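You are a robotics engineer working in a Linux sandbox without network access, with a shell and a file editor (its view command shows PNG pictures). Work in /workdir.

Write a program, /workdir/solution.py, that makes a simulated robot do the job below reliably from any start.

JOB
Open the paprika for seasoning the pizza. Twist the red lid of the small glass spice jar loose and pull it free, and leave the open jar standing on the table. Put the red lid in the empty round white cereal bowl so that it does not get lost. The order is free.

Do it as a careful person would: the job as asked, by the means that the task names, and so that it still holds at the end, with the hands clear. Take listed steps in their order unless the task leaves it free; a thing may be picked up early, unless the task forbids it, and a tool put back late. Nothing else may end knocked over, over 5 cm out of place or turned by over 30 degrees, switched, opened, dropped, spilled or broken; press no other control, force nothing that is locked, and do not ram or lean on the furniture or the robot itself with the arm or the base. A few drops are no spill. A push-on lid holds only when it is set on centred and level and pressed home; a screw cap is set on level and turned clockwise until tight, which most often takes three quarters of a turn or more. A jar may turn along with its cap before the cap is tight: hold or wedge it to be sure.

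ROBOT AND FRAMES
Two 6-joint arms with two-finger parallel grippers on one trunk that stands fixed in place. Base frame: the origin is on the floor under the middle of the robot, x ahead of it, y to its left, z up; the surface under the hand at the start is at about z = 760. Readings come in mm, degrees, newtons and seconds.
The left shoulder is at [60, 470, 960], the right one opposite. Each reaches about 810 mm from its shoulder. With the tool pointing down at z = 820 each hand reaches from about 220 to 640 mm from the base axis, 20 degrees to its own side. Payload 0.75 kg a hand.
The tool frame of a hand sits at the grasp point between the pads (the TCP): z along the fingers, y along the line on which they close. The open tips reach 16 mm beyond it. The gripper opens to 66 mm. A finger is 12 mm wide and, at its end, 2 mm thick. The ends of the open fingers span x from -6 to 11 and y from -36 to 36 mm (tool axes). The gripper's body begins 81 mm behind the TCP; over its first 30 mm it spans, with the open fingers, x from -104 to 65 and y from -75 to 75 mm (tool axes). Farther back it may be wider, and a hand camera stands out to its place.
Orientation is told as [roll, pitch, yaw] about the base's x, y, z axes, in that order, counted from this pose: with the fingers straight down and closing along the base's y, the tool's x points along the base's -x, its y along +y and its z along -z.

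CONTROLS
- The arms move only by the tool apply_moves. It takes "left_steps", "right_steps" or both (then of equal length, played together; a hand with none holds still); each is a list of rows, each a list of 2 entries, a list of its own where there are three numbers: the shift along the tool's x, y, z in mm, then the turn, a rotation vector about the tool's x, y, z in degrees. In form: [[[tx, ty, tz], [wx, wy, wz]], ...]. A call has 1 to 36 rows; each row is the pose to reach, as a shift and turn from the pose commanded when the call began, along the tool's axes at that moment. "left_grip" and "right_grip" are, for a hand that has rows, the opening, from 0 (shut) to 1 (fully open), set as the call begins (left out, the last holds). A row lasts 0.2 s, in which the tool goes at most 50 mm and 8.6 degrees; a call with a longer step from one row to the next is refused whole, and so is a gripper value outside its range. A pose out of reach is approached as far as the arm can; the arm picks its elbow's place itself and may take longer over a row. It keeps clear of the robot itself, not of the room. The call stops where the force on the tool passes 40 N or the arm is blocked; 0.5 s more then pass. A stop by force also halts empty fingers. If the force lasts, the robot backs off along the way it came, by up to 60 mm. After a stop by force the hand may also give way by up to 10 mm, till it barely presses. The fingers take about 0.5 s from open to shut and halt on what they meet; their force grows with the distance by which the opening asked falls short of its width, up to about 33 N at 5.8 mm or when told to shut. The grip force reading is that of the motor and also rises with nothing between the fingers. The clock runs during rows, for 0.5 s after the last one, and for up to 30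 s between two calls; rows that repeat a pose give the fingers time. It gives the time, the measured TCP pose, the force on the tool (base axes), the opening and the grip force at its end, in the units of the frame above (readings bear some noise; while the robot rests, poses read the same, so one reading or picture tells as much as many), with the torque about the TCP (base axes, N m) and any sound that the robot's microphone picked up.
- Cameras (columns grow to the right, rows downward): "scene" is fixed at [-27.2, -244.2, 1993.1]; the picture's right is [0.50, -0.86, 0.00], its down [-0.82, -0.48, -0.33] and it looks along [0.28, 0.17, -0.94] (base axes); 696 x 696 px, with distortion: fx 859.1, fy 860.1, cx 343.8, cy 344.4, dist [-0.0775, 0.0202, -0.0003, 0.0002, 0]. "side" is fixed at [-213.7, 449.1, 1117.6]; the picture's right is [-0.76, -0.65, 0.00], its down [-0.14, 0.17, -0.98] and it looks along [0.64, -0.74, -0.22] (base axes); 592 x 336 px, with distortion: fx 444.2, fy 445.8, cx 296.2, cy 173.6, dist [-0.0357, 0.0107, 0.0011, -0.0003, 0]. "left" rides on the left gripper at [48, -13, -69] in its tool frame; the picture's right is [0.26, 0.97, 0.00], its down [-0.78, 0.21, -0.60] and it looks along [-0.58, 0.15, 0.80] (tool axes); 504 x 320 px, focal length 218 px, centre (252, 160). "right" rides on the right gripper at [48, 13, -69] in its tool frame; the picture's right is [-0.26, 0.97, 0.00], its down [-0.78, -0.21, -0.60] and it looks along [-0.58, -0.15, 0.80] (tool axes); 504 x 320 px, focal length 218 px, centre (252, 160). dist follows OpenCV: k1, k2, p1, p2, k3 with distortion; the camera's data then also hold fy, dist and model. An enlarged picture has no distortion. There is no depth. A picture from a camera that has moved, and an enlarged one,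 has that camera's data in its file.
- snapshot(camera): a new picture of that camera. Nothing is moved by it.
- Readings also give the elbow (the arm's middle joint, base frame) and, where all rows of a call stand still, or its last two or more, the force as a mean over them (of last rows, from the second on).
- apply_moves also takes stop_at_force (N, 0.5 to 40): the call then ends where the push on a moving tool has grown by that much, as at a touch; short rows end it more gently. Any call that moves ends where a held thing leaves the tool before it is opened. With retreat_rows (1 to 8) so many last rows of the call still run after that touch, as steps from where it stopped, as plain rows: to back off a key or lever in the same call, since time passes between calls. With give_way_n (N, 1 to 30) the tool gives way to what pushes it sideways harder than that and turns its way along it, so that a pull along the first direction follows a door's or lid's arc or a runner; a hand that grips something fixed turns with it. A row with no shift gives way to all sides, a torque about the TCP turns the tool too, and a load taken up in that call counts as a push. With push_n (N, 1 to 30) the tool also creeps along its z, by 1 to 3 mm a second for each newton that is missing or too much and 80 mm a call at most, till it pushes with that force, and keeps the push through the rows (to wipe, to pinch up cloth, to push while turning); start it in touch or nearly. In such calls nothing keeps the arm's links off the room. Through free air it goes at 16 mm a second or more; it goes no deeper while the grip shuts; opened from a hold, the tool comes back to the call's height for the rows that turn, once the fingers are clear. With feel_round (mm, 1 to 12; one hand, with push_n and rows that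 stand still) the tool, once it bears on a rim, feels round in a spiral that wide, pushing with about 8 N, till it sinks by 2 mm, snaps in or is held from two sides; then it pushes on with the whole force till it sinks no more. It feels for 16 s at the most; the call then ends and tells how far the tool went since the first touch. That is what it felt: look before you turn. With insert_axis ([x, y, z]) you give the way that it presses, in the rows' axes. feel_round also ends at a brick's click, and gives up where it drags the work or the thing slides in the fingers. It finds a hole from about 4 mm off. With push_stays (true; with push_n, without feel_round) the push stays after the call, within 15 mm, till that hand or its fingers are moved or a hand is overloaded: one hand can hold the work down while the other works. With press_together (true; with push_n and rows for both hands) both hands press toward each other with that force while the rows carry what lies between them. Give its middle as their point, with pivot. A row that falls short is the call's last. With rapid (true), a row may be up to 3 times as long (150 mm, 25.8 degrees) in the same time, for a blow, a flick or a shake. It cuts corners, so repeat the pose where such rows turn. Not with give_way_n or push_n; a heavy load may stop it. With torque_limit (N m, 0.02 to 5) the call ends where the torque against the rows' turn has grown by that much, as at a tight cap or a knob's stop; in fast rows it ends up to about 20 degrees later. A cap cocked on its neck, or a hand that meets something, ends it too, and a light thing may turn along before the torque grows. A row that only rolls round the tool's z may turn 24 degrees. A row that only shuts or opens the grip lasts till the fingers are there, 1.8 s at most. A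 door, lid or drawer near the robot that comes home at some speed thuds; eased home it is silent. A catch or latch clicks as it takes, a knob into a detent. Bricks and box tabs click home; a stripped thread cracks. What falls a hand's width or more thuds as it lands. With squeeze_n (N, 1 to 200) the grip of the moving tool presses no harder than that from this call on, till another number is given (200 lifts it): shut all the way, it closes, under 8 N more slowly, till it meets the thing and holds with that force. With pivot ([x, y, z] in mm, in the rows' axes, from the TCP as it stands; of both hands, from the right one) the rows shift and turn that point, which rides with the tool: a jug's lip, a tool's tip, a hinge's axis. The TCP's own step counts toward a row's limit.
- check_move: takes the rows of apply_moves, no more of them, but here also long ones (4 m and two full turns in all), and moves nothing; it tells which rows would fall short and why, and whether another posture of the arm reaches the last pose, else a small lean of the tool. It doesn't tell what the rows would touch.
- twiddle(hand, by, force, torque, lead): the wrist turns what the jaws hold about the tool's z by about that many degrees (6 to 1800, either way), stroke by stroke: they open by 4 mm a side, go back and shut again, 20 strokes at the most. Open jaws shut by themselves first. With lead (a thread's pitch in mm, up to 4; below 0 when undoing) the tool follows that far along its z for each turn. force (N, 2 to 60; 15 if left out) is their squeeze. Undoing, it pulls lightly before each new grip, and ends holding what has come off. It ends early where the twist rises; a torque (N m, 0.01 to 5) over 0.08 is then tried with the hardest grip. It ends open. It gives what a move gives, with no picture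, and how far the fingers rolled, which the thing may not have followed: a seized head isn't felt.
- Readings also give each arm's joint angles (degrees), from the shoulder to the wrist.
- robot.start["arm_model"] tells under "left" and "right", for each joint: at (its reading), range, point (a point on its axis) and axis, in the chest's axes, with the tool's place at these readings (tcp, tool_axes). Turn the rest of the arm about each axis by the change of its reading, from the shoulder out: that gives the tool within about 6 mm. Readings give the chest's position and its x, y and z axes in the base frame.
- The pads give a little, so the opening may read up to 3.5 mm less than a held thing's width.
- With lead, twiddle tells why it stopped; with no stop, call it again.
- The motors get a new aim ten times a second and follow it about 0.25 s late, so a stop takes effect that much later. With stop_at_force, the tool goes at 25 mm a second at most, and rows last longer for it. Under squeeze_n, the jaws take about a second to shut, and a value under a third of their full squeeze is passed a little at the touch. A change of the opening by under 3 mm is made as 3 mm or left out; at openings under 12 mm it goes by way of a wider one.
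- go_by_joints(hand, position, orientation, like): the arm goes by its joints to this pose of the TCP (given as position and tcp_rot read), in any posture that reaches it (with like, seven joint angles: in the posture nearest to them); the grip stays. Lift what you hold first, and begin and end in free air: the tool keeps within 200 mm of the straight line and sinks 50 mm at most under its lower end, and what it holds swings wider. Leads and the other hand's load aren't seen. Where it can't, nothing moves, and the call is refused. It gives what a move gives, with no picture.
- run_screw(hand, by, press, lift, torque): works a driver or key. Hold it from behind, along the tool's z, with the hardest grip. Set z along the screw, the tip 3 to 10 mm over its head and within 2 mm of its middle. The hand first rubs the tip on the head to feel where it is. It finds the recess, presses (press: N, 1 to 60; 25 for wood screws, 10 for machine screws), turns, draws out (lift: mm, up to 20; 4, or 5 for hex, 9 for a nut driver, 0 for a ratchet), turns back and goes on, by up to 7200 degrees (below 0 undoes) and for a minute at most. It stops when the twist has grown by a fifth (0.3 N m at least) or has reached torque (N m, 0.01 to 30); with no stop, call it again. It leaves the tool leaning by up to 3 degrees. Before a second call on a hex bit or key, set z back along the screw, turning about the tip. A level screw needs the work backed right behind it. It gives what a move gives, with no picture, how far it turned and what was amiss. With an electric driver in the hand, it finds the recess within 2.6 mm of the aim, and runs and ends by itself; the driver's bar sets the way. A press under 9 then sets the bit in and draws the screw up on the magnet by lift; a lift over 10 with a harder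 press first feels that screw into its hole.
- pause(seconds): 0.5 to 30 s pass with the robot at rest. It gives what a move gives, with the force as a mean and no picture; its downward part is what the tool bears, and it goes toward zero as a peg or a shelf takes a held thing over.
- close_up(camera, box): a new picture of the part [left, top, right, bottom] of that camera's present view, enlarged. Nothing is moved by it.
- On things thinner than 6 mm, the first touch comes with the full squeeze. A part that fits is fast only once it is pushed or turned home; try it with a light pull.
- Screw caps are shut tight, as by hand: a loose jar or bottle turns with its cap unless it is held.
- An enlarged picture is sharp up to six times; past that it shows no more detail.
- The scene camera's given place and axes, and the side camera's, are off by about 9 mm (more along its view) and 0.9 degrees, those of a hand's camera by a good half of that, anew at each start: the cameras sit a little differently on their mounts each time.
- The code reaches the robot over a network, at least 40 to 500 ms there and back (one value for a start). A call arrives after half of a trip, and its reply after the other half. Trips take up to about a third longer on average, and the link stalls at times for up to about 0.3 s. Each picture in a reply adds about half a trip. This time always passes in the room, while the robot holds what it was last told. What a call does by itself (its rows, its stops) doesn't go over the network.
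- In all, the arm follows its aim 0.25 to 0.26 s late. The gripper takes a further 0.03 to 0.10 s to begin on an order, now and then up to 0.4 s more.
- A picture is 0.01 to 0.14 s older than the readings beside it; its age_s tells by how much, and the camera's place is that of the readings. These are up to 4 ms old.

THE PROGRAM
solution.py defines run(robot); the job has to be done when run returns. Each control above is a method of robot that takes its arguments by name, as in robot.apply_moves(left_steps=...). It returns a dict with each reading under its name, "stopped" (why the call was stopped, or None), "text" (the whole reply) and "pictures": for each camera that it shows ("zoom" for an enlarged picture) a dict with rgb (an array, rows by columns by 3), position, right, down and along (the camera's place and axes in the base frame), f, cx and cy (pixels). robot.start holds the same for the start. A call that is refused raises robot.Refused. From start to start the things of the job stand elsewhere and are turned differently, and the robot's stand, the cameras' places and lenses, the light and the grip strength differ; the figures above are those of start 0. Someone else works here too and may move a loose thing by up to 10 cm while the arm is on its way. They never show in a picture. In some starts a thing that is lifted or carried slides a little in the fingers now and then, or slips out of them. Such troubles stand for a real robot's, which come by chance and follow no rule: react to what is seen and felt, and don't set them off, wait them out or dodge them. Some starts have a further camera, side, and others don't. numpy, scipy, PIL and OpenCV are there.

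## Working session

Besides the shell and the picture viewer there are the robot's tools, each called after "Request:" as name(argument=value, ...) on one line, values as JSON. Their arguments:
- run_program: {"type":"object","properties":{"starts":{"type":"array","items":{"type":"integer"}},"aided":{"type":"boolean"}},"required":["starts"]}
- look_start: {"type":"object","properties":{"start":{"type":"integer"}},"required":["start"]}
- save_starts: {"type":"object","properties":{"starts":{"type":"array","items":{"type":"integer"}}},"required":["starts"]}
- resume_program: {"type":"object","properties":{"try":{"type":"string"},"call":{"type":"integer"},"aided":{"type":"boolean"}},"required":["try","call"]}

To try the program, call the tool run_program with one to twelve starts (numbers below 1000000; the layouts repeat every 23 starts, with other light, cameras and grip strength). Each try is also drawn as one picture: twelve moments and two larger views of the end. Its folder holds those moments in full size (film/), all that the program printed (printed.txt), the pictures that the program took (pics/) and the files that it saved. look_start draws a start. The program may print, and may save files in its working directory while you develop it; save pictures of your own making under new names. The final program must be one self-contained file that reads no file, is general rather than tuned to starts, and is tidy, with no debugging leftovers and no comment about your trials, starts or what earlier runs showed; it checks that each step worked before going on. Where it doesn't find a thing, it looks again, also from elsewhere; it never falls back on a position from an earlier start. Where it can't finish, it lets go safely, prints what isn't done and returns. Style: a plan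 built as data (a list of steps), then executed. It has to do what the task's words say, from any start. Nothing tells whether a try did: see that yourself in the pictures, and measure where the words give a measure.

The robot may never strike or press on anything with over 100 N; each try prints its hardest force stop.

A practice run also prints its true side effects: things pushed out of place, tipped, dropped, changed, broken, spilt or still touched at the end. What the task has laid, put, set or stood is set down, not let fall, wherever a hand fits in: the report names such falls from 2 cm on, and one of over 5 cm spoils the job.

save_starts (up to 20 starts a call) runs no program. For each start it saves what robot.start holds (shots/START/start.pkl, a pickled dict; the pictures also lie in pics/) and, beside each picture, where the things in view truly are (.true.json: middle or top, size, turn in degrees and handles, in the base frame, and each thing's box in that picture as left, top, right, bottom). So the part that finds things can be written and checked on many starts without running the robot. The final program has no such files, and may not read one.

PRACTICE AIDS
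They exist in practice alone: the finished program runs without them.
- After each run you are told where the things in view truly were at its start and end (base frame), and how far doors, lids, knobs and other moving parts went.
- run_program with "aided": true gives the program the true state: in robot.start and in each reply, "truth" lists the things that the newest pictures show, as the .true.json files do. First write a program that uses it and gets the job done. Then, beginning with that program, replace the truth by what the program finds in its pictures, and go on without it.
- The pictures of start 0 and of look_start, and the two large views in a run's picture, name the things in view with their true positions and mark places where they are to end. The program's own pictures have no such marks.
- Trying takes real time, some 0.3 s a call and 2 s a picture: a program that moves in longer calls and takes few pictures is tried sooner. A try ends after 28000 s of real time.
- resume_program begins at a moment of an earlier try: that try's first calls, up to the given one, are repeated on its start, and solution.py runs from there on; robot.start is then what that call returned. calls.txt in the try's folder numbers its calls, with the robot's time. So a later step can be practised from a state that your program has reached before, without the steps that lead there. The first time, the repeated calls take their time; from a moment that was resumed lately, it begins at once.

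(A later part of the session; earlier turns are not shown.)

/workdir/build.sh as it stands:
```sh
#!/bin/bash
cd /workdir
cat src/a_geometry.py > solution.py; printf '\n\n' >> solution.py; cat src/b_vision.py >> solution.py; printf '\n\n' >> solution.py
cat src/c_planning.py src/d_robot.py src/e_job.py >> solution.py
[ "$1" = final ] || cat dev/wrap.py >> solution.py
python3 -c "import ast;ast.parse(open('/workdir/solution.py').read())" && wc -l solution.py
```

```bash
cd /workdir && ./build.sh
```

```text
958 solution.py
```

Request:
run_program(starts=[115,116,117,118,119,120,121,122,123,124,125,126])

```text
start 115: the program ran to its end; ended at 193 s after 125 calls; force stops 0; side effects: none; picture: runs/019_start115/film.png
truly, at the start (base frame, mm): spice jar middle [364.0, 38.0, 810.0], turned -125.0 degrees; lid middle [364.0, 38.0, 854.0], turned -125.0 degrees; small bowl middle [334.0, -140.0, 794.0], turned 64.0 degrees; salt shaker middle [420.0, 270.0, 804.0], turned -90.0 degrees; mozzarella piece middle [584.0, -19.0, 795.0], turned -87.0 degrees; mozzarella piece middle [582.0, 5.0, 794.0], turned -80.0 degrees; mozzarella crumb middle [577.0, 30.0, 772.0], turned -82.0 degrees; mozzarella piece middle [614.0, -42.0, 805.0], turned -89.0 degrees; mozzarella piece middle [597.0, -35.0, 784.0], turned -98.0 degrees; mozzarella piece middle [599.0, 35.0, 790.0], turned -100.0 degrees; mozzarella piece middle [603.0, 8.0, 791.0], turned -92.0 degrees; mozzarella piece middle [597.0, -11.0, 778.0], turned -88.0 degrees; mozzarella piece middle [621.0, -13.0, 801.0], turned -56.0 degrees; mozzarella piece middle [638.0, -48.0, 798.0], turned -91.0 degrees; mozzarella piece middle [625.0, -39.0, 785.0], turned -95.0 degrees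; mozzarella piece middle [613.0, 15.0, 778.0], turned -104.0 degrees
truly, at the end (base frame, mm): spice jar middle [370.0, 38.0, 810.0], turned -120.0 degrees; lid middle [336.0, -143.0, 777.0], turned 96.0 degrees; small bowl middle [333.0, -143.0, 794.0], turned 64.0 degrees; salt shaker middle [420.0, 270.0, 804.0], turned -90.0 degrees; pastry brush middle [520.0, 580.0, 766.0], turned -85.0 degrees; wooden spoon middle [600.0, 550.0, 768.0], turned -94.0 degrees; flowered plate middle [636.0, 217.0, 769.0], turned -90.0 degrees
Done: the open jar stands on the table and its lid lies in the bowl.

start 116: the program ran to its end; ended at 197 s after 128 calls; force stops 0; side effects: none; picture: runs/019_start116/film.png
truly, at the start (base frame, mm): spice jar middle [338.0, 48.0, 810.0], turned -137.0 degrees; lid middle [338.0, 48.0, 854.0], turned -137.0 degrees; small bowl middle [388.0, -327.0, 794.0], turned 1.0 degrees; salt shaker middle [420.0, 170.0, 804.0], turned -90.0 degrees; mozzarella piece middle [582.0, -94.0, 794.0], turned -80.0 degrees; mozzarella piece middle [584.0, -119.0, 795.0], turned -87.0 degrees; mozzarella piece middle [599.0, -64.0, 790.0], turned -100.0 degrees; mozzarella piece middle [603.0, -92.0, 791.0], turned -92.0 degrees; mozzarella piece middle [614.0, -142.0, 805.0], turned -89.0 degrees; mozzarella piece middle [597.0, -135.0, 784.0], turned -98.0 degrees
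truly, at the end (base frame, mm): spice jar middle [339.0, 46.0, 810.0], turned -137.0 degrees; lid middle [389.0, -318.0, 777.0], turned 76.0 degrees; small bowl middle [386.0, -323.0, 794.0], turned 1.0 degrees; salt shaker middle [420.0, 170.0, 804.0], turned -90.0 degrees; pastry brush middle [520.0, 480.0, 766.0], turned -85.0 degrees; wooden spoon middle [600.0, 450.0, 768.0], turned -94.0 degrees; mozzarella piece middle [584.0, -119.0, 795.0], turned -87.0 degrees; mozzarella piece middle [614.0, -142.0, 805.0], turned -89.0 degrees; mozzarella piece middle [597.0, -135.0, 784.0], turned -98.0 degrees
Done: the open jar stands on the table and its lid lies in the bowl.

start 117: the program ran to its end; ended at 251 s after 152 calls; force stops 0; side effects: none; picture: runs/019_start117/film.png
truly, at the start (base frame, mm): spice jar middle [425.0, 87.0, 810.0], turned -69.0 degrees; lid middle [425.0, 87.0, 854.0], turned -69.0 degrees; small bowl middle [409.0, -172.0, 794.0], turned -172.0 degrees; salt shaker middle [470.0, 220.0, 804.0], turned -90.0 degrees
truly, at the end (base frame, mm): spice jar middle [392.0, 27.0, 810.0], turned -57.0 degrees; lid middle [409.0, -169.0, 777.0], turned 141.0 degrees; small bowl middle [410.0, -174.0, 794.0], turned -175.0 degrees; salt shaker middle [470.0, 220.0, 804.0], turned -90.0 degrees; pastry brush middle [570.0, 530.0, 766.0], turned -85.0 degrees; wooden spoon middle [650.0, 500.0, 768.0], turned -94.0 degrees
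Done: the open jar stands on the table and its lid lies in the bowl.

start 118: the program ran to its end; ended at 249 s after 155 calls; force stops 0; side effects: none; picture: runs/019_start118/film.png
truly, at the start (base frame, mm): spice jar middle [499.0, 116.0, 810.0], turned 46.0 degrees; lid middle [499.0, 116.0, 854.0], turned 46.0 degrees; small bowl middle [408.0, -110.0, 794.0], turned -127.0 degrees; salt shaker middle [420.0, 170.0, 804.0], turned -90.0 degrees; mozzarella piece middle [582.0, -95.0, 794.0], turned -80.0 degrees; mozzarella piece middle [584.0, -119.0, 795.0], turned -87.0 degrees; pastry brush middle [520.0, 480.0, 766.0], turned -85.0 degrees; flowered plate middle [636.0, 117.0, 769.0], turned -90.0 degrees; mozzarella piece middle [599.0, -65.0, 790.0], turned -100.0 degrees; mozzarella piece middle [603.0, -92.0, 791.0], turned -92.0 degrees; wooden spoon middle [600.0, 450.0, 768.0], turned -94.0 degrees; mozzarella piece middle [614.0, -142.0, 805.0], turned -89.0 degrees; mozzarella piece middle [597.0, -135.0, 784.0], turned -98.0 degrees; mozzarella piece middle [597.0, -111.0, 778.0], turned -88.0 degrees; mozzarella piece middle [621.0, -113.0, 801.0], turned -56.0 degrees; mozzarella piece middle [613.0, -85.0, 778.0], turned -104.0 degrees
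truly, at the end (base frame, mm): spice jar middle [382.0, 12.0, 810.0], turned 43.0 degrees; lid middle [436.0, -187.0, 777.0], turned -108.0 degrees; small bowl middle [438.0, -185.0, 794.0], turned -118.0 degrees; salt shaker middle [420.0, 170.0, 804.0], turned -90.0 degrees; pastry brush middle [520.0, 480.0, 766.0], turned -85.0 degrees; wooden spoon middle [600.0, 450.0, 768.0], turned -94.0 degrees; mozzarella piece middle [584.0, -119.0, 795.0], turned -87.0 degrees; mozzarella piece middle [614.0, -142.0, 805.0], turned -89.0 degrees; mozzarella piece middle [597.0, -135.0, 784.0], turned -98.0 degrees; mozzarella piece middle [582.0, -95.0, 794.0], turned -80.0 degrees
Done: the open jar stands on the table and its lid lies in the bowl.

start 119: the program ran to its end; ended at 228 s after 156 calls; force stops 0; side effects: none; picture: runs/019_start119/film.png
truly, at the start (base frame, mm): spice jar middle [445.0, 135.0, 810.0], turned -18.0 degrees; lid middle [445.0, 135.0, 854.0], turned -18.0 degrees; small bowl middle [502.0, -164.0, 794.0], turned -7.0 degrees; salt shaker middle [470.0, 320.0, 804.0], turned -90.0 degrees
truly, at the end (base frame, mm): spice jar middle [451.0, 13.0, 810.0], turned -16.0 degrees; lid middle [500.0, -168.0, 777.0], turned -146.0 degrees; small bowl middle [503.0, -169.0, 794.0], turned -6.0 degrees; salt shaker middle [470.0, 320.0, 804.0], turned -90.0 degrees; pizza pan middle [440.0, -680.0, 769.0], turned -90.0 degrees; pastry brush middle [570.0, 630.0, 766.0], turned -85.0 degrees
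Done: the open jar stands on the table and its lid lies in the bowl.

start 120: the program ran to its end; ended at 188 s after 127 calls; force stops 0; side effects: none; picture: runs/019_start120/film.png
truly, at the start (base frame, mm): spice jar middle [325.0, 29.0, 810.0], turned 48.0 degrees; lid middle [325.0, 29.0, 854.0], turned 48.0 degrees; small bowl middle [384.0, -121.0, 794.0], turned -61.0 degrees; salt shaker middle [420.0, 270.0, 804.0], turned -90.0 degrees; mozzarella piece middle [584.0, -19.0, 795.0], turned -87.0 degrees; mozzarella piece middle [582.0, 6.0, 794.0], turned -80.0 degrees; mozzarella piece middle [614.0, -42.0, 805.0], turned -89.0 degrees; mozzarella piece middle [597.0, -35.0, 784.0], turned -98.0 degrees; mozzarella piece middle [621.0, -13.0, 801.0], turned -56.0 degrees; mozzarella piece middle [597.0, -11.0, 778.0], turned -88.0 degrees; mozzarella piece middle [603.0, 8.0, 791.0], turned -92.0 degrees; mozzarella crumb middle [577.0, 30.0, 772.0], turned -82.0 degrees; mozzarella piece middle [638.0, -48.0, 798.0], turned -91.0 degrees; mozzarella piece middle [625.0, -39.0, 785.0], turned -95.0 degrees; mozzarella piece middle [599.0, 36.0, 790.0], turned -100.0 degrees; mozzarella piece middle [628.0, -13.0, 786.0], turned -84.0 degrees
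truly, at the end (base frame, mm): spice jar middle [326.0, 27.0, 810.0], turned 48.0 degrees; lid middle [387.0, -127.0, 777.0], turned -96.0 degrees; small bowl middle [384.0, -124.0, 794.0], turned -61.0 degrees; salt shaker middle [420.0, 270.0, 804.0], turned -90.0 degrees; flowered plate middle [636.0, 218.0, 769.0], turned -90.0 degrees
Trouble: the robot refused go_by_joints: it found no way there; nothing moved.
Done: the open jar stands on the table and its lid lies in the bowl.

start 121: the program ran to its end; ended at 275 s after 167 calls; force stops 0; side effects: none; picture: runs/019_start121/film.png
truly, at the start (base frame, mm): spice jar middle [490.0, 134.0, 810.0], turned 88.0 degrees; lid middle [490.0, 134.0, 854.0], turned 88.0 degrees; small bowl middle [350.0, -36.0, 794.0], turned 20.0 degrees; salt shaker middle [420.0, 220.0, 804.0], turned -90.0 degrees; mozzarella piece middle [584.0, -69.0, 795.0], turned -87.0 degrees; mozzarella piece middle [582.0, -44.0, 794.0], turned -80.0 degrees; mozzarella piece middle [614.0, -92.0, 805.0], turned -89.0 degrees; mozzarella piece middle [597.0, -85.0, 784.0], turned -98.0 degrees; mozzarella piece middle [603.0, -42.0, 791.0], turned -92.0 degrees; mozzarella piece middle [597.0, -61.0, 778.0], turned -88.0 degrees; mozzarella piece middle [621.0, -63.0, 801.0], turned -56.0 degrees; mozzarella piece middle [599.0, -14.0, 790.0], turned -100.0 degrees; mozzarella piece middle [625.0, -89.0, 785.0], turned -95.0 degrees; mozzarella piece middle [613.0, -35.0, 778.0], turned -104.0 degrees; mozzarella piece middle [638.0, -98.0, 798.0], turned -91.0 degrees; mozzarella piece middle [628.0, -63.0, 786.0], turned -84.0 degrees
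truly, at the end (base frame, mm): spice jar middle [335.0, 128.0, 810.0], turned 86.0 degrees; lid middle [355.0, -32.0, 777.0], turned 1.0 degrees; small bowl middle [350.0, -36.0, 794.0], turned 20.0 degrees; salt shaker middle [420.0, 220.0, 804.0], turned -90.0 degrees; pastry brush middle [520.0, 530.0, 766.0], turned -85.0 degrees; wooden spoon middle [600.0, 500.0, 768.0], turned -94.0 degrees
Done: the open jar stands on the table and its lid lies in the bowl.

start 122: the program ran to its end; ended at 267 s after 159 calls; force stops 0; side effects: none; picture: runs/019_start122/film.png
truly, at the start (base frame, mm): spice jar middle [441.0, 136.0, 810.0], turned 102.0 degrees; lid middle [441.0, 136.0, 854.0], turned 102.0 degrees; small bowl middle [383.0, -55.0, 794.0], turned 136.0 degrees; salt shaker middle [420.0, 370.0, 804.0], turned -90.0 degrees; mozzarella piece middle [584.0, 81.0, 795.0], turned -87.0 degrees; mozzarella piece middle [582.0, 105.0, 794.0], turned -80.0 degrees; mozzarella piece middle [614.0, 58.0, 805.0], turned -89.0 degrees; mozzarella piece middle [597.0, 65.0, 784.0], turned -98.0 degrees
truly, at the end (base frame, mm): spice jar middle [422.0, 96.0, 810.0], turned 100.0 degrees; lid middle [380.0, -53.0, 777.0], turned 17.0 degrees; small bowl middle [383.0, -56.0, 794.0], turned 136.0 degrees; salt shaker middle [420.0, 370.0, 804.0], turned -90.0 degrees; pizza pan middle [390.0, -630.0, 769.0], turned -90.0 degrees; flowered plate middle [636.0, 317.0, 769.0], turned -90.0 degrees; mozzarella crumb middle [577.0, 130.0, 772.0], turned -82.0 degrees; pastry brush middle [520.0, 680.0, 766.0], turned -85.0 degrees; mozzarella piece middle [582.0, 105.0, 794.0], turned -80.0 degrees; mozzarella piece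 middle [599.0, 135.0, 790.0], turned -100.0 degrees
Done: the open jar stands on the table and its lid lies in the bowl.

start 123: the program ran to its end; ended at 238 s after 151 calls; force stops 0; side effects: none; picture: runs/019_start123/film.png
truly, at the start (base frame, mm): spice jar middle [379.0, 111.0, 810.0], turned 71.0 degrees; lid middle [379.0, 111.0, 854.0], turned 71.0 degrees; small bowl middle [345.0, -29.0, 794.0], turned 112.0 degrees; salt shaker middle [470.0, 270.0, 804.0], turned -90.0 degrees; mozzarella piece middle [634.0, -19.0, 795.0], turned -87.0 degrees; mozzarella piece middle [632.0, 6.0, 794.0], turned -80.0 degrees; mozzarella piece middle [664.0, -42.0, 805.0], turned -89.0 degrees; mozzarella piece middle [647.0, -35.0, 784.0], turned -98.0 degrees; mozzarella piece middle [671.0, -13.0, 801.0], turned -56.0 degrees; mozzarella piece middle [653.0, 8.0, 791.0], turned -92.0 degrees; mozzarella piece middle [649.0, 36.0, 790.0], turned -100.0 degrees; mozzarella piece middle [688.0, -48.0, 798.0], turned -91.0 degrees; flowered plate middle [686.0, 218.0, 769.0], turned -90.0 degrees; square bowl middle [684.0, 15.0, 804.0], turned -90.0 degrees; mozzarella piece middle [699.0, -32.0, 780.0], turned -87.0 degrees; mozzarella piece middle [710.0, -20.0, 795.0], turned -106.0 degrees
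truly, at the end (base frame, mm): spice jar middle [329.0, 104.0, 810.0], turned 69.0 degrees; lid middle [347.0, -30.0, 777.0], turned -47.0 degrees; small bowl middle [346.0, -29.0, 794.0], turned 112.0 degrees; salt shaker middle [470.0, 270.0, 804.0], turned -90.0 degrees
Done: the open jar stands on the table and its lid lies in the bowl.

start 124: the program ran to its end; ended at 198 s after 125 calls; force stops 0; side effects: none; picture: runs/019_start124/film.png
truly, at the start (base frame, mm): spice jar middle [324.0, 37.0, 810.0], turned -63.0 degrees; lid middle [324.0, 37.0, 854.0], turned -63.0 degrees; small bowl middle [350.0, -113.0, 794.0], turned 116.0 degrees; salt shaker middle [420.0, 220.0, 804.0], turned -90.0 degrees; mozzarella piece middle [584.0, -69.0, 795.0], turned -87.0 degrees; mozzarella piece middle [582.0, -45.0, 794.0], turned -80.0 degrees; mozzarella piece middle [614.0, -92.0, 805.0], turned -89.0 degrees; mozzarella piece middle [597.0, -85.0, 784.0], turned -98.0 degrees; mozzarella piece middle [621.0, -63.0, 801.0], turned -56.0 degrees; mozzarella crumb middle [577.0, -20.0, 772.0], turned -82.0 degrees; mozzarella piece middle [603.0, -42.0, 791.0], turned -92.0 degrees; mozzarella piece middle [597.0, -61.0, 778.0], turned -88.0 degrees; mozzarella piece middle [599.0, -15.0, 790.0], turned -100.0 degrees; mozzarella piece middle [638.0, -98.0, 798.0], turned -91.0 degrees; mozzarella piece middle [625.0, -89.0, 785.0], turned -95.0 degrees; mozzarella piece middle [628.0, -63.0, 786.0], turned -84.0 degrees
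truly, at the end (base frame, mm): spice jar middle [328.0, 39.0, 810.0], turned -56.0 degrees; lid middle [322.0, -72.0, 777.0], turned 156.0 degrees; small bowl middle [317.0, -71.0, 794.0], turned 115.0 degrees; salt shaker middle [420.0, 220.0, 804.0], turned -90.0 degrees; pastry brush middle [520.0, 530.0, 766.0], turned -85.0 degrees; wooden spoon middle [600.0, 500.0, 768.0], turned -94.0 degrees
Done: the open jar stands on the table and its lid lies in the bowl.

start 125: the program ran to its end; ended at 224 s after 153 calls; force stops 0; side effects: none; picture: runs/019_start125/film.png
truly, at the start (base frame, mm): spice jar middle [371.0, 96.0, 810.0], turned 95.0 degrees; lid middle [371.0, 96.0, 854.0], turned 95.0 degrees; small bowl middle [342.0, -140.0, 794.0], turned 119.0 degrees; salt shaker middle [420.0, 170.0, 804.0], turned -90.0 degrees; mozzarella piece middle [582.0, -95.0, 794.0], turned -80.0 degrees; mozzarella piece middle [584.0, -119.0, 795.0], turned -87.0 degrees; mozzarella crumb middle [576.0, -70.0, 772.0], turned -82.0 degrees; mozzarella piece middle [614.0, -142.0, 805.0], turned -89.0 degrees; mozzarella piece middle [597.0, -135.0, 784.0], turned -98.0 degrees; mozzarella piece middle [603.0, -92.0, 791.0], turned -92.0 degrees; mozzarella piece middle [597.0, -111.0, 778.0], turned -88.0 degrees; mozzarella piece middle [621.0, -113.0, 801.0], turned -56.0 degrees; mozzarella piece middle [599.0, -65.0, 790.0], turned -100.0 degrees; mozzarella piece middle [613.0, -85.0, 778.0], turned -104.0 degrees; mozzarella piece middle [625.0, -139.0, 785.0], turned -95.0 degrees; square bowl middle [634.0, -85.0, 804.0], turned -90.0 degrees
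truly, at the end (base frame, mm): spice jar middle [323.0, 59.0, 810.0], turned 97.0 degrees; lid middle [346.0, -137.0, 777.0], turned -31.0 degrees; small bowl middle [344.0, -142.0, 794.0], turned 118.0 degrees; salt shaker middle [420.0, 170.0, 804.0], turned -90.0 degrees; pastry brush middle [520.0, 480.0, 766.0], turned -85.0 degrees; wooden spoon middle [600.0, 450.0, 768.0], turned -94.0 degrees; mozzarella piece middle [584.0, -119.0, 795.0], turned -87.0 degrees; mozzarella piece middle [614.0, -142.0, 805.0], turned -89.0 degrees; mozzarella piece middle [597.0, -135.0, 784.0], turned -98.0 degrees
Done: the open jar stands on the table and its lid lies in the bowl.

start 126: the program ran to its end; ended at 257 s after 148 calls; force stops 0; side effects: none; picture: runs/019_start126/film.png
truly, at the start (base frame, mm): spice jar middle [458.0, 32.0, 810.0], turned 99.0 degrees; lid middle [458.0, 32.0, 854.0], turned 99.0 degrees; small bowl middle [322.0, -125.0, 794.0], turned -46.0 degrees; mozzarella piece middle [584.0, -19.0, 795.0], turned -87.0 degrees; salt shaker middle [420.0, 270.0, 804.0], turned -90.0 degrees; mozzarella piece middle [582.0, 6.0, 794.0], turned -80.0 degrees; mozzarella piece middle [614.0, -42.0, 805.0], turned -89.0 degrees; mozzarella piece middle [597.0, -35.0, 784.0], turned -98.0 degrees; mozzarella piece middle [621.0, -13.0, 801.0], turned -56.0 degrees; mozzarella piece middle [603.0, 8.0, 791.0], turned -92.0 degrees; mozzarella piece middle [638.0, -48.0, 798.0], turned -91.0 degrees; mozzarella piece middle [625.0, -39.0, 785.0], turned -95.0 degrees; mozzarella piece middle [599.0, 36.0, 790.0], turned -100.0 degrees; mozzarella piece middle [628.0, -13.0, 786.0], turned -84.0 degrees; mozzarella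 piece middle [613.0, 15.0, 778.0], turned -104.0 degrees; square bowl middle [634.0, 15.0, 804.0], turned -90.0 degrees
truly, at the end (base frame, mm): spice jar middle [428.0, 6.0, 810.0], turned 100.0 degrees; lid middle [323.0, -123.0, 777.0], turned -28.0 degrees; small bowl middle [322.0, -125.0, 794.0], turned -46.0 degrees; salt shaker middle [420.0, 270.0, 804.0], turned -90.0 degrees; pastry brush middle [520.0, 580.0, 766.0], turned -85.0 degrees; wooden spoon middle [600.0, 550.0, 768.0], turned -94.0 degrees; flowered plate middle [636.0, 218.0, 769.0], turned -90.0 degrees
Done: the open jar stands on the table and its lid lies in the bowl.
```

Request:
run_program(starts=[127,128,129,130,131,132,133,134,135,136,137,144])

```text
start 127: the program ran to its end; ended at 227 s after 153 calls; force stops 0; side effects: none; picture: runs/020_start127/film.png
truly, at the start (base frame, mm): spice jar middle [432.0, 111.0, 810.0], turned 152.0 degrees; lid middle [432.0, 111.0, 854.0], turned 152.0 degrees; small bowl middle [470.0, -129.0, 794.0], turned 94.0 degrees; salt shaker middle [470.0, 270.0, 804.0], turned -90.0 degrees; mozzarella piece middle [634.0, -19.0, 795.0], turned -87.0 degrees; mozzarella piece middle [632.0, 5.0, 794.0], turned -80.0 degrees; mozzarella piece middle [664.0, -42.0, 805.0], turned -89.0 degrees; mozzarella piece middle [647.0, -35.0, 784.0], turned -98.0 degrees; mozzarella crumb middle [627.0, 30.0, 772.0], turned -82.0 degrees; mozzarella piece middle [647.0, -11.0, 778.0], turned -88.0 degrees; mozzarella piece middle [671.0, -13.0, 801.0], turned -56.0 degrees; mozzarella piece middle [653.0, 8.0, 791.0], turned -92.0 degrees; mozzarella piece middle [649.0, 35.0, 790.0], turned -100.0 degrees;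 mozzarella piece middle [675.0, -39.0, 785.0], turned -95.0 degrees; mozzarella piece middle [688.0, -48.0, 798.0], turned -91.0 degrees; mozzarella piece middle [678.0, -13.0, 786.0], turned -84.0 degrees
truly, at the end (base frame, mm): spice jar middle [449.0, 9.0, 810.0], turned 158.0 degrees; lid middle [472.0, -126.0, 777.0], turned 41.0 degrees; small bowl middle [469.0, -130.0, 794.0], turned 95.0 degrees; salt shaker middle [470.0, 270.0, 804.0], turned -90.0 degrees
Done: the open jar stands on the table and its lid lies in the bowl.

start 128: the program ran to its end; ended at 236 s after 159 calls; force stops 0; side effects: none; picture: runs/020_start128/film.png
truly, at the start (base frame, mm): spice jar middle [418.0, 96.0, 810.0], turned 87.0 degrees; lid middle [418.0, 96.0, 854.0], turned 87.0 degrees; small bowl middle [440.0, -60.0, 794.0], turned -133.0 degrees; salt shaker middle [520.0, 270.0, 804.0], turned -90.0 degrees; mozzarella piece middle [684.0, -19.0, 795.0], turned -87.0 degrees; mozzarella piece middle [682.0, 6.0, 794.0], turned -80.0 degrees; mozzarella piece middle [697.0, -35.0, 784.0], turned -98.0 degrees; mozzarella piece middle [714.0, -42.0, 805.0], turned -89.0 degrees; mozzarella crumb middle [677.0, 30.0, 772.0], turned -82.0 degrees; mozzarella piece middle [697.0, -11.0, 778.0], turned -88.0 degrees; mozzarella piece middle [703.0, 8.0, 791.0], turned -92.0 degrees
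truly, at the end (base frame, mm): spice jar middle [417.0, 74.0, 810.0], turned 94.0 degrees; lid middle [439.0, -60.0, 777.0], turned -6.0 degrees; small bowl middle [439.0, -61.0, 794.0], turned -133.0 degrees; salt shaker middle [520.0, 270.0, 804.0], turned -90.0 degrees
Done: the open jar stands on the table and its lid lies in the bowl.

start 129: the program ran to its end; ended at 249 s after 153 calls; force stops 0; side effects: none; picture: runs/020_start129/film.png
truly, at the start (base frame, mm): spice jar middle [372.0, 146.0, 810.0], turned 118.0 degrees; lid middle [372.0, 146.0, 854.0], turned 118.0 degrees; small bowl middle [513.0, -163.0, 794.0], turned 175.0 degrees; salt shaker middle [470.0, 320.0, 804.0], turned -90.0 degrees; mozzarella piece middle [634.0, 31.0, 795.0], turned -87.0 degrees; mozzarella piece middle [632.0, 56.0, 794.0], turned -80.0 degrees; mozzarella piece middle [664.0, 8.0, 805.0], turned -89.0 degrees; mozzarella piece middle [647.0, 15.0, 784.0], turned -98.0 degrees; mozzarella piece middle [647.0, 39.0, 778.0], turned -88.0 degrees; mozzarella piece middle [671.0, 37.0, 801.0], turned -56.0 degrees; mozzarella crumb middle [627.0, 80.0, 772.0], turned -82.0 degrees; mozzarella piece middle [653.0, 58.0, 791.0], turned -92.0 degrees; mozzarella piece middle [688.0, 2.0, 798.0], turned -91.0 degrees; mozzarella piece middle [675.0, 11.0, 785.0], turned -95.0 degrees; mozzarella piece middle [649.0, 86.0, 790.0], turned -100.0 degrees; mozzarella piece middle [678.0, 37.0, 786.0], turned -84.0 degrees
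truly, at the end (base frame, mm): spice jar middle [376.0, 45.0, 810.0], turned 121.0 degrees; lid middle [510.0, -161.0, 777.0], turned -14.0 degrees; small bowl middle [511.0, -163.0, 794.0], turned 177.0 degrees; salt shaker middle [470.0, 320.0, 804.0], turned -90.0 degrees; pizza pan middle [440.0, -680.0, 769.0], turned -90.0 degrees; pastry brush middle [570.0, 630.0, 766.0], turned -85.0 degrees
Done: the open jar stands on the table and its lid lies in the bowl.

start 130: the program ran to its end; ended at 233 s after 155 calls; force stops 0; side effects: none; picture: runs/020_start130/film.png
truly, at the start (base frame, mm): spice jar middle [452.0, 153.0, 810.0], turned 42.0 degrees; lid middle [452.0, 153.0, 854.0], turned 42.0 degrees; small bowl middle [370.0, -105.0, 794.0], turned 139.0 degrees; salt shaker middle [420.0, 220.0, 804.0], turned -90.0 degrees; mozzarella piece middle [582.0, -45.0, 794.0], turned -80.0 degrees; mozzarella piece middle [584.0, -69.0, 795.0], turned -87.0 degrees; mozzarella crumb middle [577.0, -20.0, 772.0], turned -82.0 degrees; mozzarella piece middle [599.0, -15.0, 790.0], turned -100.0 degrees; mozzarella piece middle [603.0, -42.0, 791.0], turned -92.0 degrees; mozzarella piece middle [614.0, -92.0, 805.0], turned -89.0 degrees; mozzarella piece middle [597.0, -85.0, 784.0], turned -98.0 degrees; mozzarella piece middle [597.0, -61.0, 778.0], turned -88.0 degrees; mozzarella piece middle [621.0, -63.0, 801.0], turned -56.0 degrees; mozzarella piece middle [613.0, -35.0, 778.0], turned -104.0 degrees; square bowl middle [634.0, -35.0, 804.0], turned -90.0 degrees; mozzarella piece middle [628.0, -63.0, 786.0], turned -84.0 degrees
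truly, at the end (base frame, mm): spice jar middle [342.0, 65.0, 810.0], turned 50.0 degrees; lid middle [373.0, -104.0, 777.0], turned -89.0 degrees; small bowl middle [370.0, -105.0, 794.0], turned 139.0 degrees; salt shaker middle [420.0, 220.0, 804.0], turned -90.0 degrees; pastry brush middle [520.0, 530.0, 766.0], turned -85.0 degrees; wooden spoon middle [600.0, 500.0, 768.0], turned -94.0 degrees
Done: the open jar stands on the table and its lid lies in the bowl.

start 131: the program ran to its end; ended at 241 s after 155 calls; force stops 0; side effects: none; picture: runs/020_start131/film.png
truly, at the start (base frame, mm): spice jar middle [477.0, 172.0, 810.0], turned 57.0 degrees; lid middle [477.0, 172.0, 854.0], turned 57.0 degrees; small bowl middle [393.0, -120.0, 794.0], turned -88.0 degrees; salt shaker middle [470.0, 320.0, 804.0], turned -90.0 degrees; mozzarella piece middle [634.0, 31.0, 795.0], turned -87.0 degrees; mozzarella piece middle [632.0, 56.0, 794.0], turned -80.0 degrees; mozzarella piece middle [664.0, 8.0, 805.0], turned -89.0 degrees; mozzarella piece middle [647.0, 15.0, 784.0], turned -98.0 degrees; mozzarella piece middle [647.0, 39.0, 778.0], turned -88.0 degrees; mozzarella crumb middle [627.0, 80.0, 772.0], turned -82.0 degrees; mozzarella piece middle [671.0, 37.0, 801.0], turned -56.0 degrees; mozzarella piece middle [653.0, 58.0, 791.0], turned -92.0 degrees; mozzarella piece middle [675.0, 11.0, 785.0], turned -95.0 degrees; mozzarella piece middle [688.0, 2.0, 798.0], turned -91.0 degrees; mozzarella piece middle [649.0, 86.0, 790.0], turned -100.0 degrees; mozzarella piece middle [678.0, 37.0, 786.0], turned -84.0 degrees
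truly, at the end (base frame, mm): spice jar middle [395.0, 46.0, 810.0], turned 57.0 degrees; lid middle [391.0, -119.0, 777.0], turned -80.0 degrees; small bowl middle [390.0, -119.0, 794.0], turned -88.0 degrees; salt shaker middle [470.0, 320.0, 804.0], turned -90.0 degrees; pizza pan middle [440.0, -680.0, 769.0], turned -90.0 degrees; pastry brush middle [570.0, 630.0, 766.0], turned -85.0 degrees
Done: the open jar stands on the table and its lid lies in the bowl.

start 132: the program ran to its end; ended at 204 s after 125 calls; force stops 0; side effects: none; picture: runs/020_start132/film.png
truly, at the start (base frame, mm): spice jar middle [488.0, -35.0, 810.0], turned 133.0 degrees; lid middle [488.0, -35.0, 854.0], turned 133.0 degrees; small bowl middle [352.0, -45.0, 794.0], turned 79.0 degrees; mozzarella piece middle [634.0, -19.0, 795.0], turned -87.0 degrees; mozzarella piece middle [664.0, -42.0, 805.0], turned -89.0 degrees; mozzarella piece middle [632.0, 5.0, 794.0], turned -80.0 degrees; salt shaker middle [470.0, 270.0, 804.0], turned -90.0 degrees; mozzarella piece middle [647.0, -35.0, 784.0], turned -98.0 degrees; mozzarella piece middle [671.0, -13.0, 801.0], turned -56.0 degrees; mozzarella piece middle [647.0, -11.0, 778.0], turned -88.0 degrees; mozzarella piece middle [688.0, -48.0, 798.0], turned -91.0 degrees; mozzarella piece middle [675.0, -39.0, 785.0], turned -95.0 degrees; mozzarella piece middle [653.0, 8.0, 791.0], turned -92.0 degrees; mozzarella crumb middle [627.0, 30.0, 772.0], turned -82.0 degrees; mozzarella piece middle [678.0, -13.0, 786.0], turned -84.0 degrees; mozzarella piece middle [649.0, 35.0, 790.0], turned -100.0 degrees
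truly, at the end (base frame, mm): spice jar middle [486.0, -38.0, 810.0], turned 134.0 degrees; lid middle [354.0, -44.0, 777.0], turned 29.0 degrees; small bowl middle [352.0, -45.0, 794.0], turned 79.0 degrees; salt shaker middle [470.0, 270.0, 804.0], turned -90.0 degrees; pastry brush middle [570.0, 580.0, 766.0], turned -85.0 degrees
Done: the open jar stands on the table and its lid lies in the bowl.

start 133: the program ran to its end; ended at 243 s after 164 calls; force stops 0; side effects: none; picture: runs/020_start133/film.png
truly, at the start (base frame, mm): spice jar middle [421.0, 64.0, 810.0], turned -4.0 degrees; lid middle [421.0, 64.0, 854.0], turned -4.0 degrees; small bowl middle [500.0, -255.0, 794.0], turned 116.0 degrees; salt shaker middle [520.0, 170.0, 804.0], turned -90.0 degrees; mozzarella piece middle [682.0, -94.0, 794.0], turned -80.0 degrees; mozzarella piece middle [684.0, -119.0, 795.0], turned -87.0 degrees; mozzarella crumb middle [677.0, -70.0, 772.0], turned -82.0 degrees; mozzarella piece middle [697.0, -135.0, 784.0], turned -98.0 degrees; mozzarella piece middle [714.0, -142.0, 805.0], turned -89.0 degrees; mozzarella piece middle [697.0, -111.0, 778.0], turned -88.0 degrees; mozzarella piece middle [703.0, -92.0, 791.0], turned -92.0 degrees
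truly, at the end (base frame, mm): spice jar middle [422.0, 64.0, 810.0], turned -3.0 degrees; lid middle [504.0, -261.0, 777.0], turned -130.0 degrees; small bowl middle [501.0, -258.0, 794.0], turned 115.0 degrees; salt shaker middle [520.0, 170.0, 804.0], turned -90.0 degrees; pastry brush middle [620.0, 480.0, 766.0], turned -85.0 degrees
Trouble: the robot refused go_by_joints: it found no way there; nothing moved.
Done: the open jar stands on the table and its lid lies in the bowl.

start 134: the program ran to its end; ended at 218 s after 151 calls; force stops 0; side effects: none; picture: runs/020_start134/film.png
truly, at the start (base frame, mm): spice jar middle [385.0, 113.0, 810.0], turned 137.0 degrees; lid middle [385.0, 113.0, 854.0], turned 137.0 degrees; small bowl middle [384.0, -129.0, 794.0], turned 179.0 degrees; salt shaker middle [470.0, 220.0, 804.0], turned -90.0 degrees
truly, at the end (base frame, mm): spice jar middle [353.0, 52.0, 810.0], turned 143.0 degrees; lid middle [381.0, -138.0, 777.0], turned 2.0 degrees; small bowl middle [386.0, -133.0, 794.0], turned 180.0 degrees; salt shaker middle [470.0, 220.0, 804.0], turned -90.0 degrees
Done: the open jar stands on the table and its lid lies in the bowl.

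start 135: the program ran to its end; ended at 236 s after 127 calls; force stops 0; side effects: none; picture: runs/020_start135/film.png
truly, at the start (base frame, mm): spice jar middle [363.0, 103.0, 810.0], turned -104.0 degrees; lid middle [363.0, 103.0, 854.0], turned -104.0 degrees; small bowl middle [433.0, -157.0, 794.0], turned -133.0 degrees; salt shaker middle [470.0, 320.0, 804.0], turned -90.0 degrees
truly, at the end (base frame, mm): spice jar middle [364.0, 101.0, 810.0], turned -99.0 degrees; lid middle [434.0, -158.0, 777.0], turned 141.0 degrees; small bowl middle [433.0, -157.0, 794.0], turned -133.0 degrees; salt shaker middle [470.0, 320.0, 804.0], turned -90.0 degrees; pizza pan middle [440.0, -680.0, 769.0], turned -90.0 degrees
Done: the open jar stands on the table and its lid lies in the bowl.

start 136: the program ran to its end; ended at 226 s after 138 calls; force stops 0; side effects: none; picture: runs/020_start136/film.png
truly, at the start (base frame, mm): spice jar middle [367.0, 84.0, 810.0], turned -99.0 degrees; lid middle [367.0, 84.0, 854.0], turned -99.0 degrees; small bowl middle [437.0, -97.0, 794.0], turned 2.0 degrees; salt shaker middle [470.0, 270.0, 804.0], turned -90.0 degrees; mozzarella piece middle [634.0, -19.0, 795.0], turned -87.0 degrees; mozzarella piece middle [632.0, 6.0, 794.0], turned -80.0 degrees; mozzarella piece middle [664.0, -42.0, 805.0], turned -89.0 degrees; mozzarella piece middle [647.0, -35.0, 784.0], turned -98.0 degrees; mozzarella piece middle [649.0, 36.0, 790.0], turned -100.0 degrees; mozzarella piece middle [653.0, 8.0, 791.0], turned -92.0 degrees; mozzarella piece middle [647.0, -11.0, 778.0], turned -88.0 degrees; mozzarella piece middle [671.0, -13.0, 801.0], turned -56.0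 degrees; mozzarella piece middle [688.0, -48.0, 798.0], turned -91.0 degrees; mozzarella piece middle [675.0, -39.0, 785.0], turned -95.0 degrees; mozzarella piece middle [663.0, 15.0, 778.0], turned -104.0 degrees; flowered plate middle [686.0, 218.0, 769.0], turned -90.0 degrees
truly, at the end (base frame, mm): spice jar middle [361.0, 79.0, 810.0], turned -98.0 degrees; lid middle [439.0, -99.0, 777.0], turned 147.0 degrees; small bowl middle [437.0, -97.0, 794.0], turned 2.0 degrees; salt shaker middle [470.0, 270.0, 804.0], turned -90.0 degrees
Done: the open jar stands on the table and its lid lies in the bowl.

start 137: the program ran to its end; ended at 262 s after 158 calls; force stops 0; side effects: none; picture: runs/020_start137/film.png
truly, at the start (base frame, mm): spice jar middle [487.0, 172.0, 810.0], turned -149.0 degrees; lid middle [487.0, 172.0, 854.0], turned -149.0 degrees; small bowl middle [353.0, -31.0, 794.0], turned -132.0 degrees; mozzarella piece middle [582.0, -45.0, 794.0], turned -80.0 degrees; mozzarella piece middle [584.0, -69.0, 795.0], turned -87.0 degrees; mozzarella piece middle [614.0, -92.0, 805.0], turned -89.0 degrees; mozzarella piece middle [603.0, -42.0, 791.0], turned -92.0 degrees; mozzarella piece middle [599.0, -15.0, 790.0], turned -100.0 degrees; mozzarella piece middle [597.0, -85.0, 784.0], turned -98.0 degrees; mozzarella piece middle [621.0, -63.0, 801.0], turned -56.0 degrees; salt shaker middle [420.0, 220.0, 804.0], turned -90.0 degrees; mozzarella piece middle [613.0, -35.0, 778.0], turned -104.0 degrees; square bowl middle [634.0, -35.0, 804.0], turned -90.0 degrees; mozzarella piece middle [628.0, -63.0, 786.0], turned -84.0 degrees; mozzarella piece middle [625.0, -89.0, 785.0], turned -95.0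 degrees; mozzarella piece middle [638.0, -98.0, 798.0], turned -91.0 degrees
truly, at the end (base frame, mm): spice jar middle [304.0, 94.0, 810.0], turned -142.0 degrees; lid middle [356.0, -27.0, 777.0], turned 113.0 degrees; small bowl middle [352.0, -32.0, 794.0], turned -131.0 degrees; salt shaker middle [420.0, 220.0, 804.0], turned -90.0 degrees; pastry brush middle [520.0, 530.0, 766.0], turned -85.0 degrees; wooden spoon middle [600.0, 500.0, 768.0], turned -94.0 degrees
Done: the open jar stands on the table and its lid lies in the bowl.

start 144: the program ran to its end; ended at 238 s after 161 calls; force stops 0; side effects: none; picture: runs/020_start144/film.png
truly, at the start (base frame, mm): spice jar middle [490.0, 134.0, 810.0], turned 88.0 degrees; lid middle [490.0, 134.0, 854.0], turned 88.0 degrees; small bowl middle [350.0, -36.0, 794.0], turned 20.0 degrees; salt shaker middle [420.0, 220.0, 804.0], turned -90.0 degrees; mozzarella piece middle [584.0, -69.0, 795.0], turned -87.0 degrees; mozzarella piece middle [582.0, -45.0, 794.0], turned -80.0 degrees; mozzarella piece middle [614.0, -92.0, 805.0], turned -89.0 degrees; mozzarella piece middle [597.0, -85.0, 784.0], turned -98.0 degrees; mozzarella piece middle [603.0, -42.0, 791.0], turned -92.0 degrees; mozzarella piece middle [597.0, -61.0, 778.0], turned -88.0 degrees; mozzarella piece middle [621.0, -63.0, 801.0], turned -56.0 degrees; mozzarella piece middle [599.0, -15.0, 790.0], turned -100.0 degrees; flowered plate middle [636.0, 167.0, 769.0], turned -90.0 degrees; mozzarella piece middle [625.0, -89.0, 785.0], turned -95.0 degrees; mozzarella piece middle [638.0, -98.0, 798.0], turned -91.0 degrees; mozzarella piece middle [613.0, -35.0, 778.0], turned -104.0 degrees
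truly, at the end (base frame, mm): spice jar middle [316.0, 107.0, 810.0], turned 86.0 degrees; lid middle [355.0, -35.0, 777.0], turned -13.0 degrees; small bowl middle [352.0, -39.0, 794.0], turned 18.0 degrees; salt shaker middle [420.0, 220.0, 804.0], turned -90.0 degrees; pastry brush middle [520.0, 530.0, 766.0], turned -85.0 degrees; wooden spoon middle [600.0, 500.0, 768.0], turned -94.0 degrees
Trouble: the robot refused go_by_joints: it found no way there; nothing moved.
Done: the open jar stands on the table and its lid lies in the bowl.
```

```bash
cd /workdir; python3 dev/sm.py 019; python3 dev/sm.py 020; for s in 118 124; do python3 dev/tr.py 019_start$s | grep bowl | cut -c1-150; done
```

```text
019_start115 [c2 sh(0,0) h-70 st(38, 60, 60) ] strokes 5 tilt 0 F 33 b:lay_l0.58
019_start116 [c10 sh(0,0) h-60 st(38, 60, 60) ] strokes 5 tilt 0 F 24 b:lay_l0.54
019_start117 [c39 sh(-40,-60) h-90 st(38, 60, 60) left] strokes 5 tilt 0 F 23 b:lay_l0.60
019_start118 [c184 sh(-120,-100) h-60 st(38, 60, 60) left] strokes 5 tilt 0 F 29 b:lay_l0.62
019_start119 [c56 sh(0,-120) h-100 st(38, 40, 60) left] strokes 5 tilt 0 F 26 b:lay_l0.56
019_start120 [c0 sh(0,0) h-90 st(38, 60, 60) ] strokes 5 tilt 0 F 30 b:lay_l0.58
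019_start121 [c237 sh(-160,0) h-80 st(45, 40, 50) left] strokes 6 tilt 0 F 28 b:lay_l0.60
019_start122 [c106 sh(-20,-40) h-90 st(45, 30, 50) left] strokes 6 tilt 0 F 26 b:lay_l0.60
019_start123 [c55 sh(-60,0) h-100 st(45, 50, 60) left] strokes 5 tilt 0 F 29 b:lay_l0.60
019_start124 [c0 sh(0,0) h-90 st(38, 60, 60) ] strokes 5 tilt 0 F 24 b:lay_l0.44
019_start125 [c49 sh(-60,-40) h-80 st(38, 60, 60) right] strokes 5 tilt 0 F 25 b:lay_l0.44
019_start126 [c38 sh(-40,-20) h-90 st(38, 50, 60) left] strokes 5 tilt 0 F 31 
020_start127 [c54 sh(20,-100) h-90 st(38, 40, 60) left] strokes 5 tilt 0 F 25 b:lay_l0.58
020_start128 [c57 sh(0,-20) h-80 st(45, 40, 50) left] strokes 6 tilt 0 F 23 b:lay_l0.62
020_start129 [c49 sh(0,-100) h-100 st(38, 50, 60) left] strokes 5 tilt 0 F 21 b:lay_l0.58
020_start130 [c89 sh(-120,-100) h-90 st(38, 60, 60) left] strokes 5 tilt 0 F 24 
020_start131 [c61 sh(-80,-140) h-100 st(38, 50, 60) left] strokes 5 tilt 0 F 24 b:lay_l0.50
020_start132 [c97 sh(0,0) h-90 st(38, 30, 60) ] strokes 5 tilt 0 F 23 b:lay_l0.62
020_start133 [c28 sh(0,0) h-70 st(45, 50, 40) ] strokes 8 tilt 0 F 27 b:lay_l0.60
020_start134 [c39 sh(-40,-60) h-90 st(38, 60, 60) left] strokes 5 tilt 0 F 29 b:lay_l0.65
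020_start135 [c20 sh(0,0) h-110 st(45, 40, 60) ] strokes 5 tilt 0 F 28 b:lay_l0.65
020_start136 [c22 sh(0,0) h-70 st(45, 50, 50) ] strokes 6 tilt 0 F 25 b:lay_l0.58
020_start137 [c181 sh(-180,-80) h-90 st(38, 50, 60) left] strokes 5 tilt 0 F 28 b:lay_l0.52
020_start144 [c154 sh(-180,-20) h-80 st(38, 40, 60) left] strokes 5 tilt 0 F 29 b:lay_l0.60
3 look_around.search.find.view  spot bowl (414,-117,828) q1.00
27 look_around.survey.check_unmoved.view  spot bowl (414,-117,828) q1.00
39 fetch_jar.check_unmoved.view  spot bowl (414,-117,828) q1.00
66 hold_jar.check_unmoved.view  spot bowl (414,-117,828) q1.00
135 lay_lid.sight.look  bowl (437,-185,825) q0.73
138 lay_lid.sight.look  bowl (434,-184,823) q0.62
151 check_lid.sight.look  bowl (441,-191,826) q0.98
3 look_around.search.find.view  spot bowl (339,-120,828) q1.00
27 look_around.survey.check_unmoved.view  spot bowl (339,-120,828) q1.00
36 hold_jar.check_unmoved.view  spot bowl (339,-120,828) q1.00
105 lay_lid.sight.look  bowl (323,-78,824) q0.44
108 lay_lid.sight.look  bowl (322,-75,823) q0.65
121 check_lid.sight.look  bowl (325,-80,823) q0.85
```

```bash
cd /workdir && for r in 019_start120 020_start133 020_start144; do echo == $r; grep -n -B2 -A3 -i "go_by_joints" runs/$r/calls.txt | cut -c1-260; python3 dev/tr.py $r | grep -B2 -A1 by_joints | cut -c1-150; done; grep -l "refused go_by" runs/*/printed.txt
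```

```text
== 019_start120
26-26 33.5 s snapshot
27-27 33.7 s snapshot
28:28 37.5 s go_by_joints
29-29 39.1 s apply_moves
30-30 40.2 s pause
31-31 40.2 s snapshot
--
101-101 153.1 s apply_moves
102-102 154.5 s apply_moves
103:103 157.6 s go_by_joints
104-104 159.0 s apply_moves
105-105 160.0 s pause
106-106 160.1 s snapshot
26 look_around.survey.check_unmoved.view  spot lid (333,33,854) q1.00
27 look_around.survey.check_unmoved.view  spot bowl (396,-117,828) q1.00
28 hold_jar.travel.by_joints l (326,142,964) e(-2,1,-4) F(-8,3,2) g65.9
29 hold_jar.close_in l (328,141,908) e(-1,1,-0) F(1,-2,7) g65.9
--
101 release_jar.park.withdraw l (329,91,949) e(1,-0,-16) F(11,-9,-8) g65.9
102 release_jar.park.travel l (327,93,985) e(-2,2,-20) F(0,-2,-10) g65.9
103 release_jar.park.travel.by_joints l (292,370,1004) e(2,-0,-6) F(12,-6,1) g65.9
104 lay_lid r (325,-189,936) e(0,2,7) F(1,4,7) g38.1
== 020_start133
27-27 33.1 s snapshot
28-28 35.0 s apply_moves
29:29 38.1 s go_by_joints
30-30 39.7 s apply_moves
31-31 40.8 s pause
32-32 40.9 s snapshot
--
137-137 206.8 s apply_moves
138-138 208.8 s apply_moves
139:139 211.6 s go_by_joints
140-140 213.0 s apply_moves
141-141 214.1 s pause
142-142 214.2 s snapshot
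27 look_around.survey.check_unmoved.view  spot bowl (504,-270,828) q1.00
28 hold_jar.travel l (289,371,1043) e(-1,1,-7) F(3,-2,-9) g66.0
29 hold_jar.travel.by_joints l (390,170,968) e(1,-1,-0) F(0,-3,6) g66.0
30 hold_jar.close_in l (389,172,908) e(-1,1,-1) F(-1,-0,6) g66.0
--
137 release_jar.park.withdraw l (411,50,836) e(-3,4,-23) F(10,-7,-12) g65.8
138 release_jar.park.withdraw l (390,108,948) e(-1,-1,-17) F(10,-8,-7) g65.8
139 release_jar.park.travel.by_joints l (289,370,1001) e(-1,0,-9) F(4,-3,-7) g65.8
140 lay_lid r (410,-311,937) e(0,1,8) F(2,2,7) g37.4
== 020_start144
58-58 75.4 s snapshot
59-59 77.1 s apply_moves
60:60 80.5 s go_by_joints
61-61 82.1 s apply_moves
62-62 83.3 s pause
63-63 83.4 s snapshot
--
133-133 198.3 s apply_moves
134-134 200.4 s apply_moves
135:135 203.5 s go_by_joints
136-136 204.9 s apply_moves
137-137 206.1 s pause
138-138 206.2 s snapshot
58 fetch_jar.view  spot lid (312,112,854) q1.00
59 hold_jar.travel l (289,370,1046) e(-1,0,-4) F(2,-2,-8) g66.1
60 hold_jar.travel.by_joints l (292,229,968) e(1,-0,0) F(1,-3,5) g66.1
61 hold_jar.close_in l (292,229,908) e(0,-0,-1) F(1,-2,6) g66.1
--
133 release_jar.park.withdraw l (331,113,846) e(-2,1,-15) F(7,-6,-11) g65.8
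134 release_jar.park.withdraw l (323,178,953) e(2,1,-12) F(9,-7,-6) g65.8
135 release_jar.park.travel.by_joints l (288,370,1001) e(-2,0,-9) F(1,-2,-8) g65.8
136 lay_lid r (295,-119,939) e(1,2,10) F(1,2,7) g38.0
runs/012_start0/printed.txt
runs/012_start6/printed.txt
runs/014_start51/printed.txt
runs/019_start120/printed.txt
runs/020_start133/printed.txt
runs/020_start144/printed.txt
```

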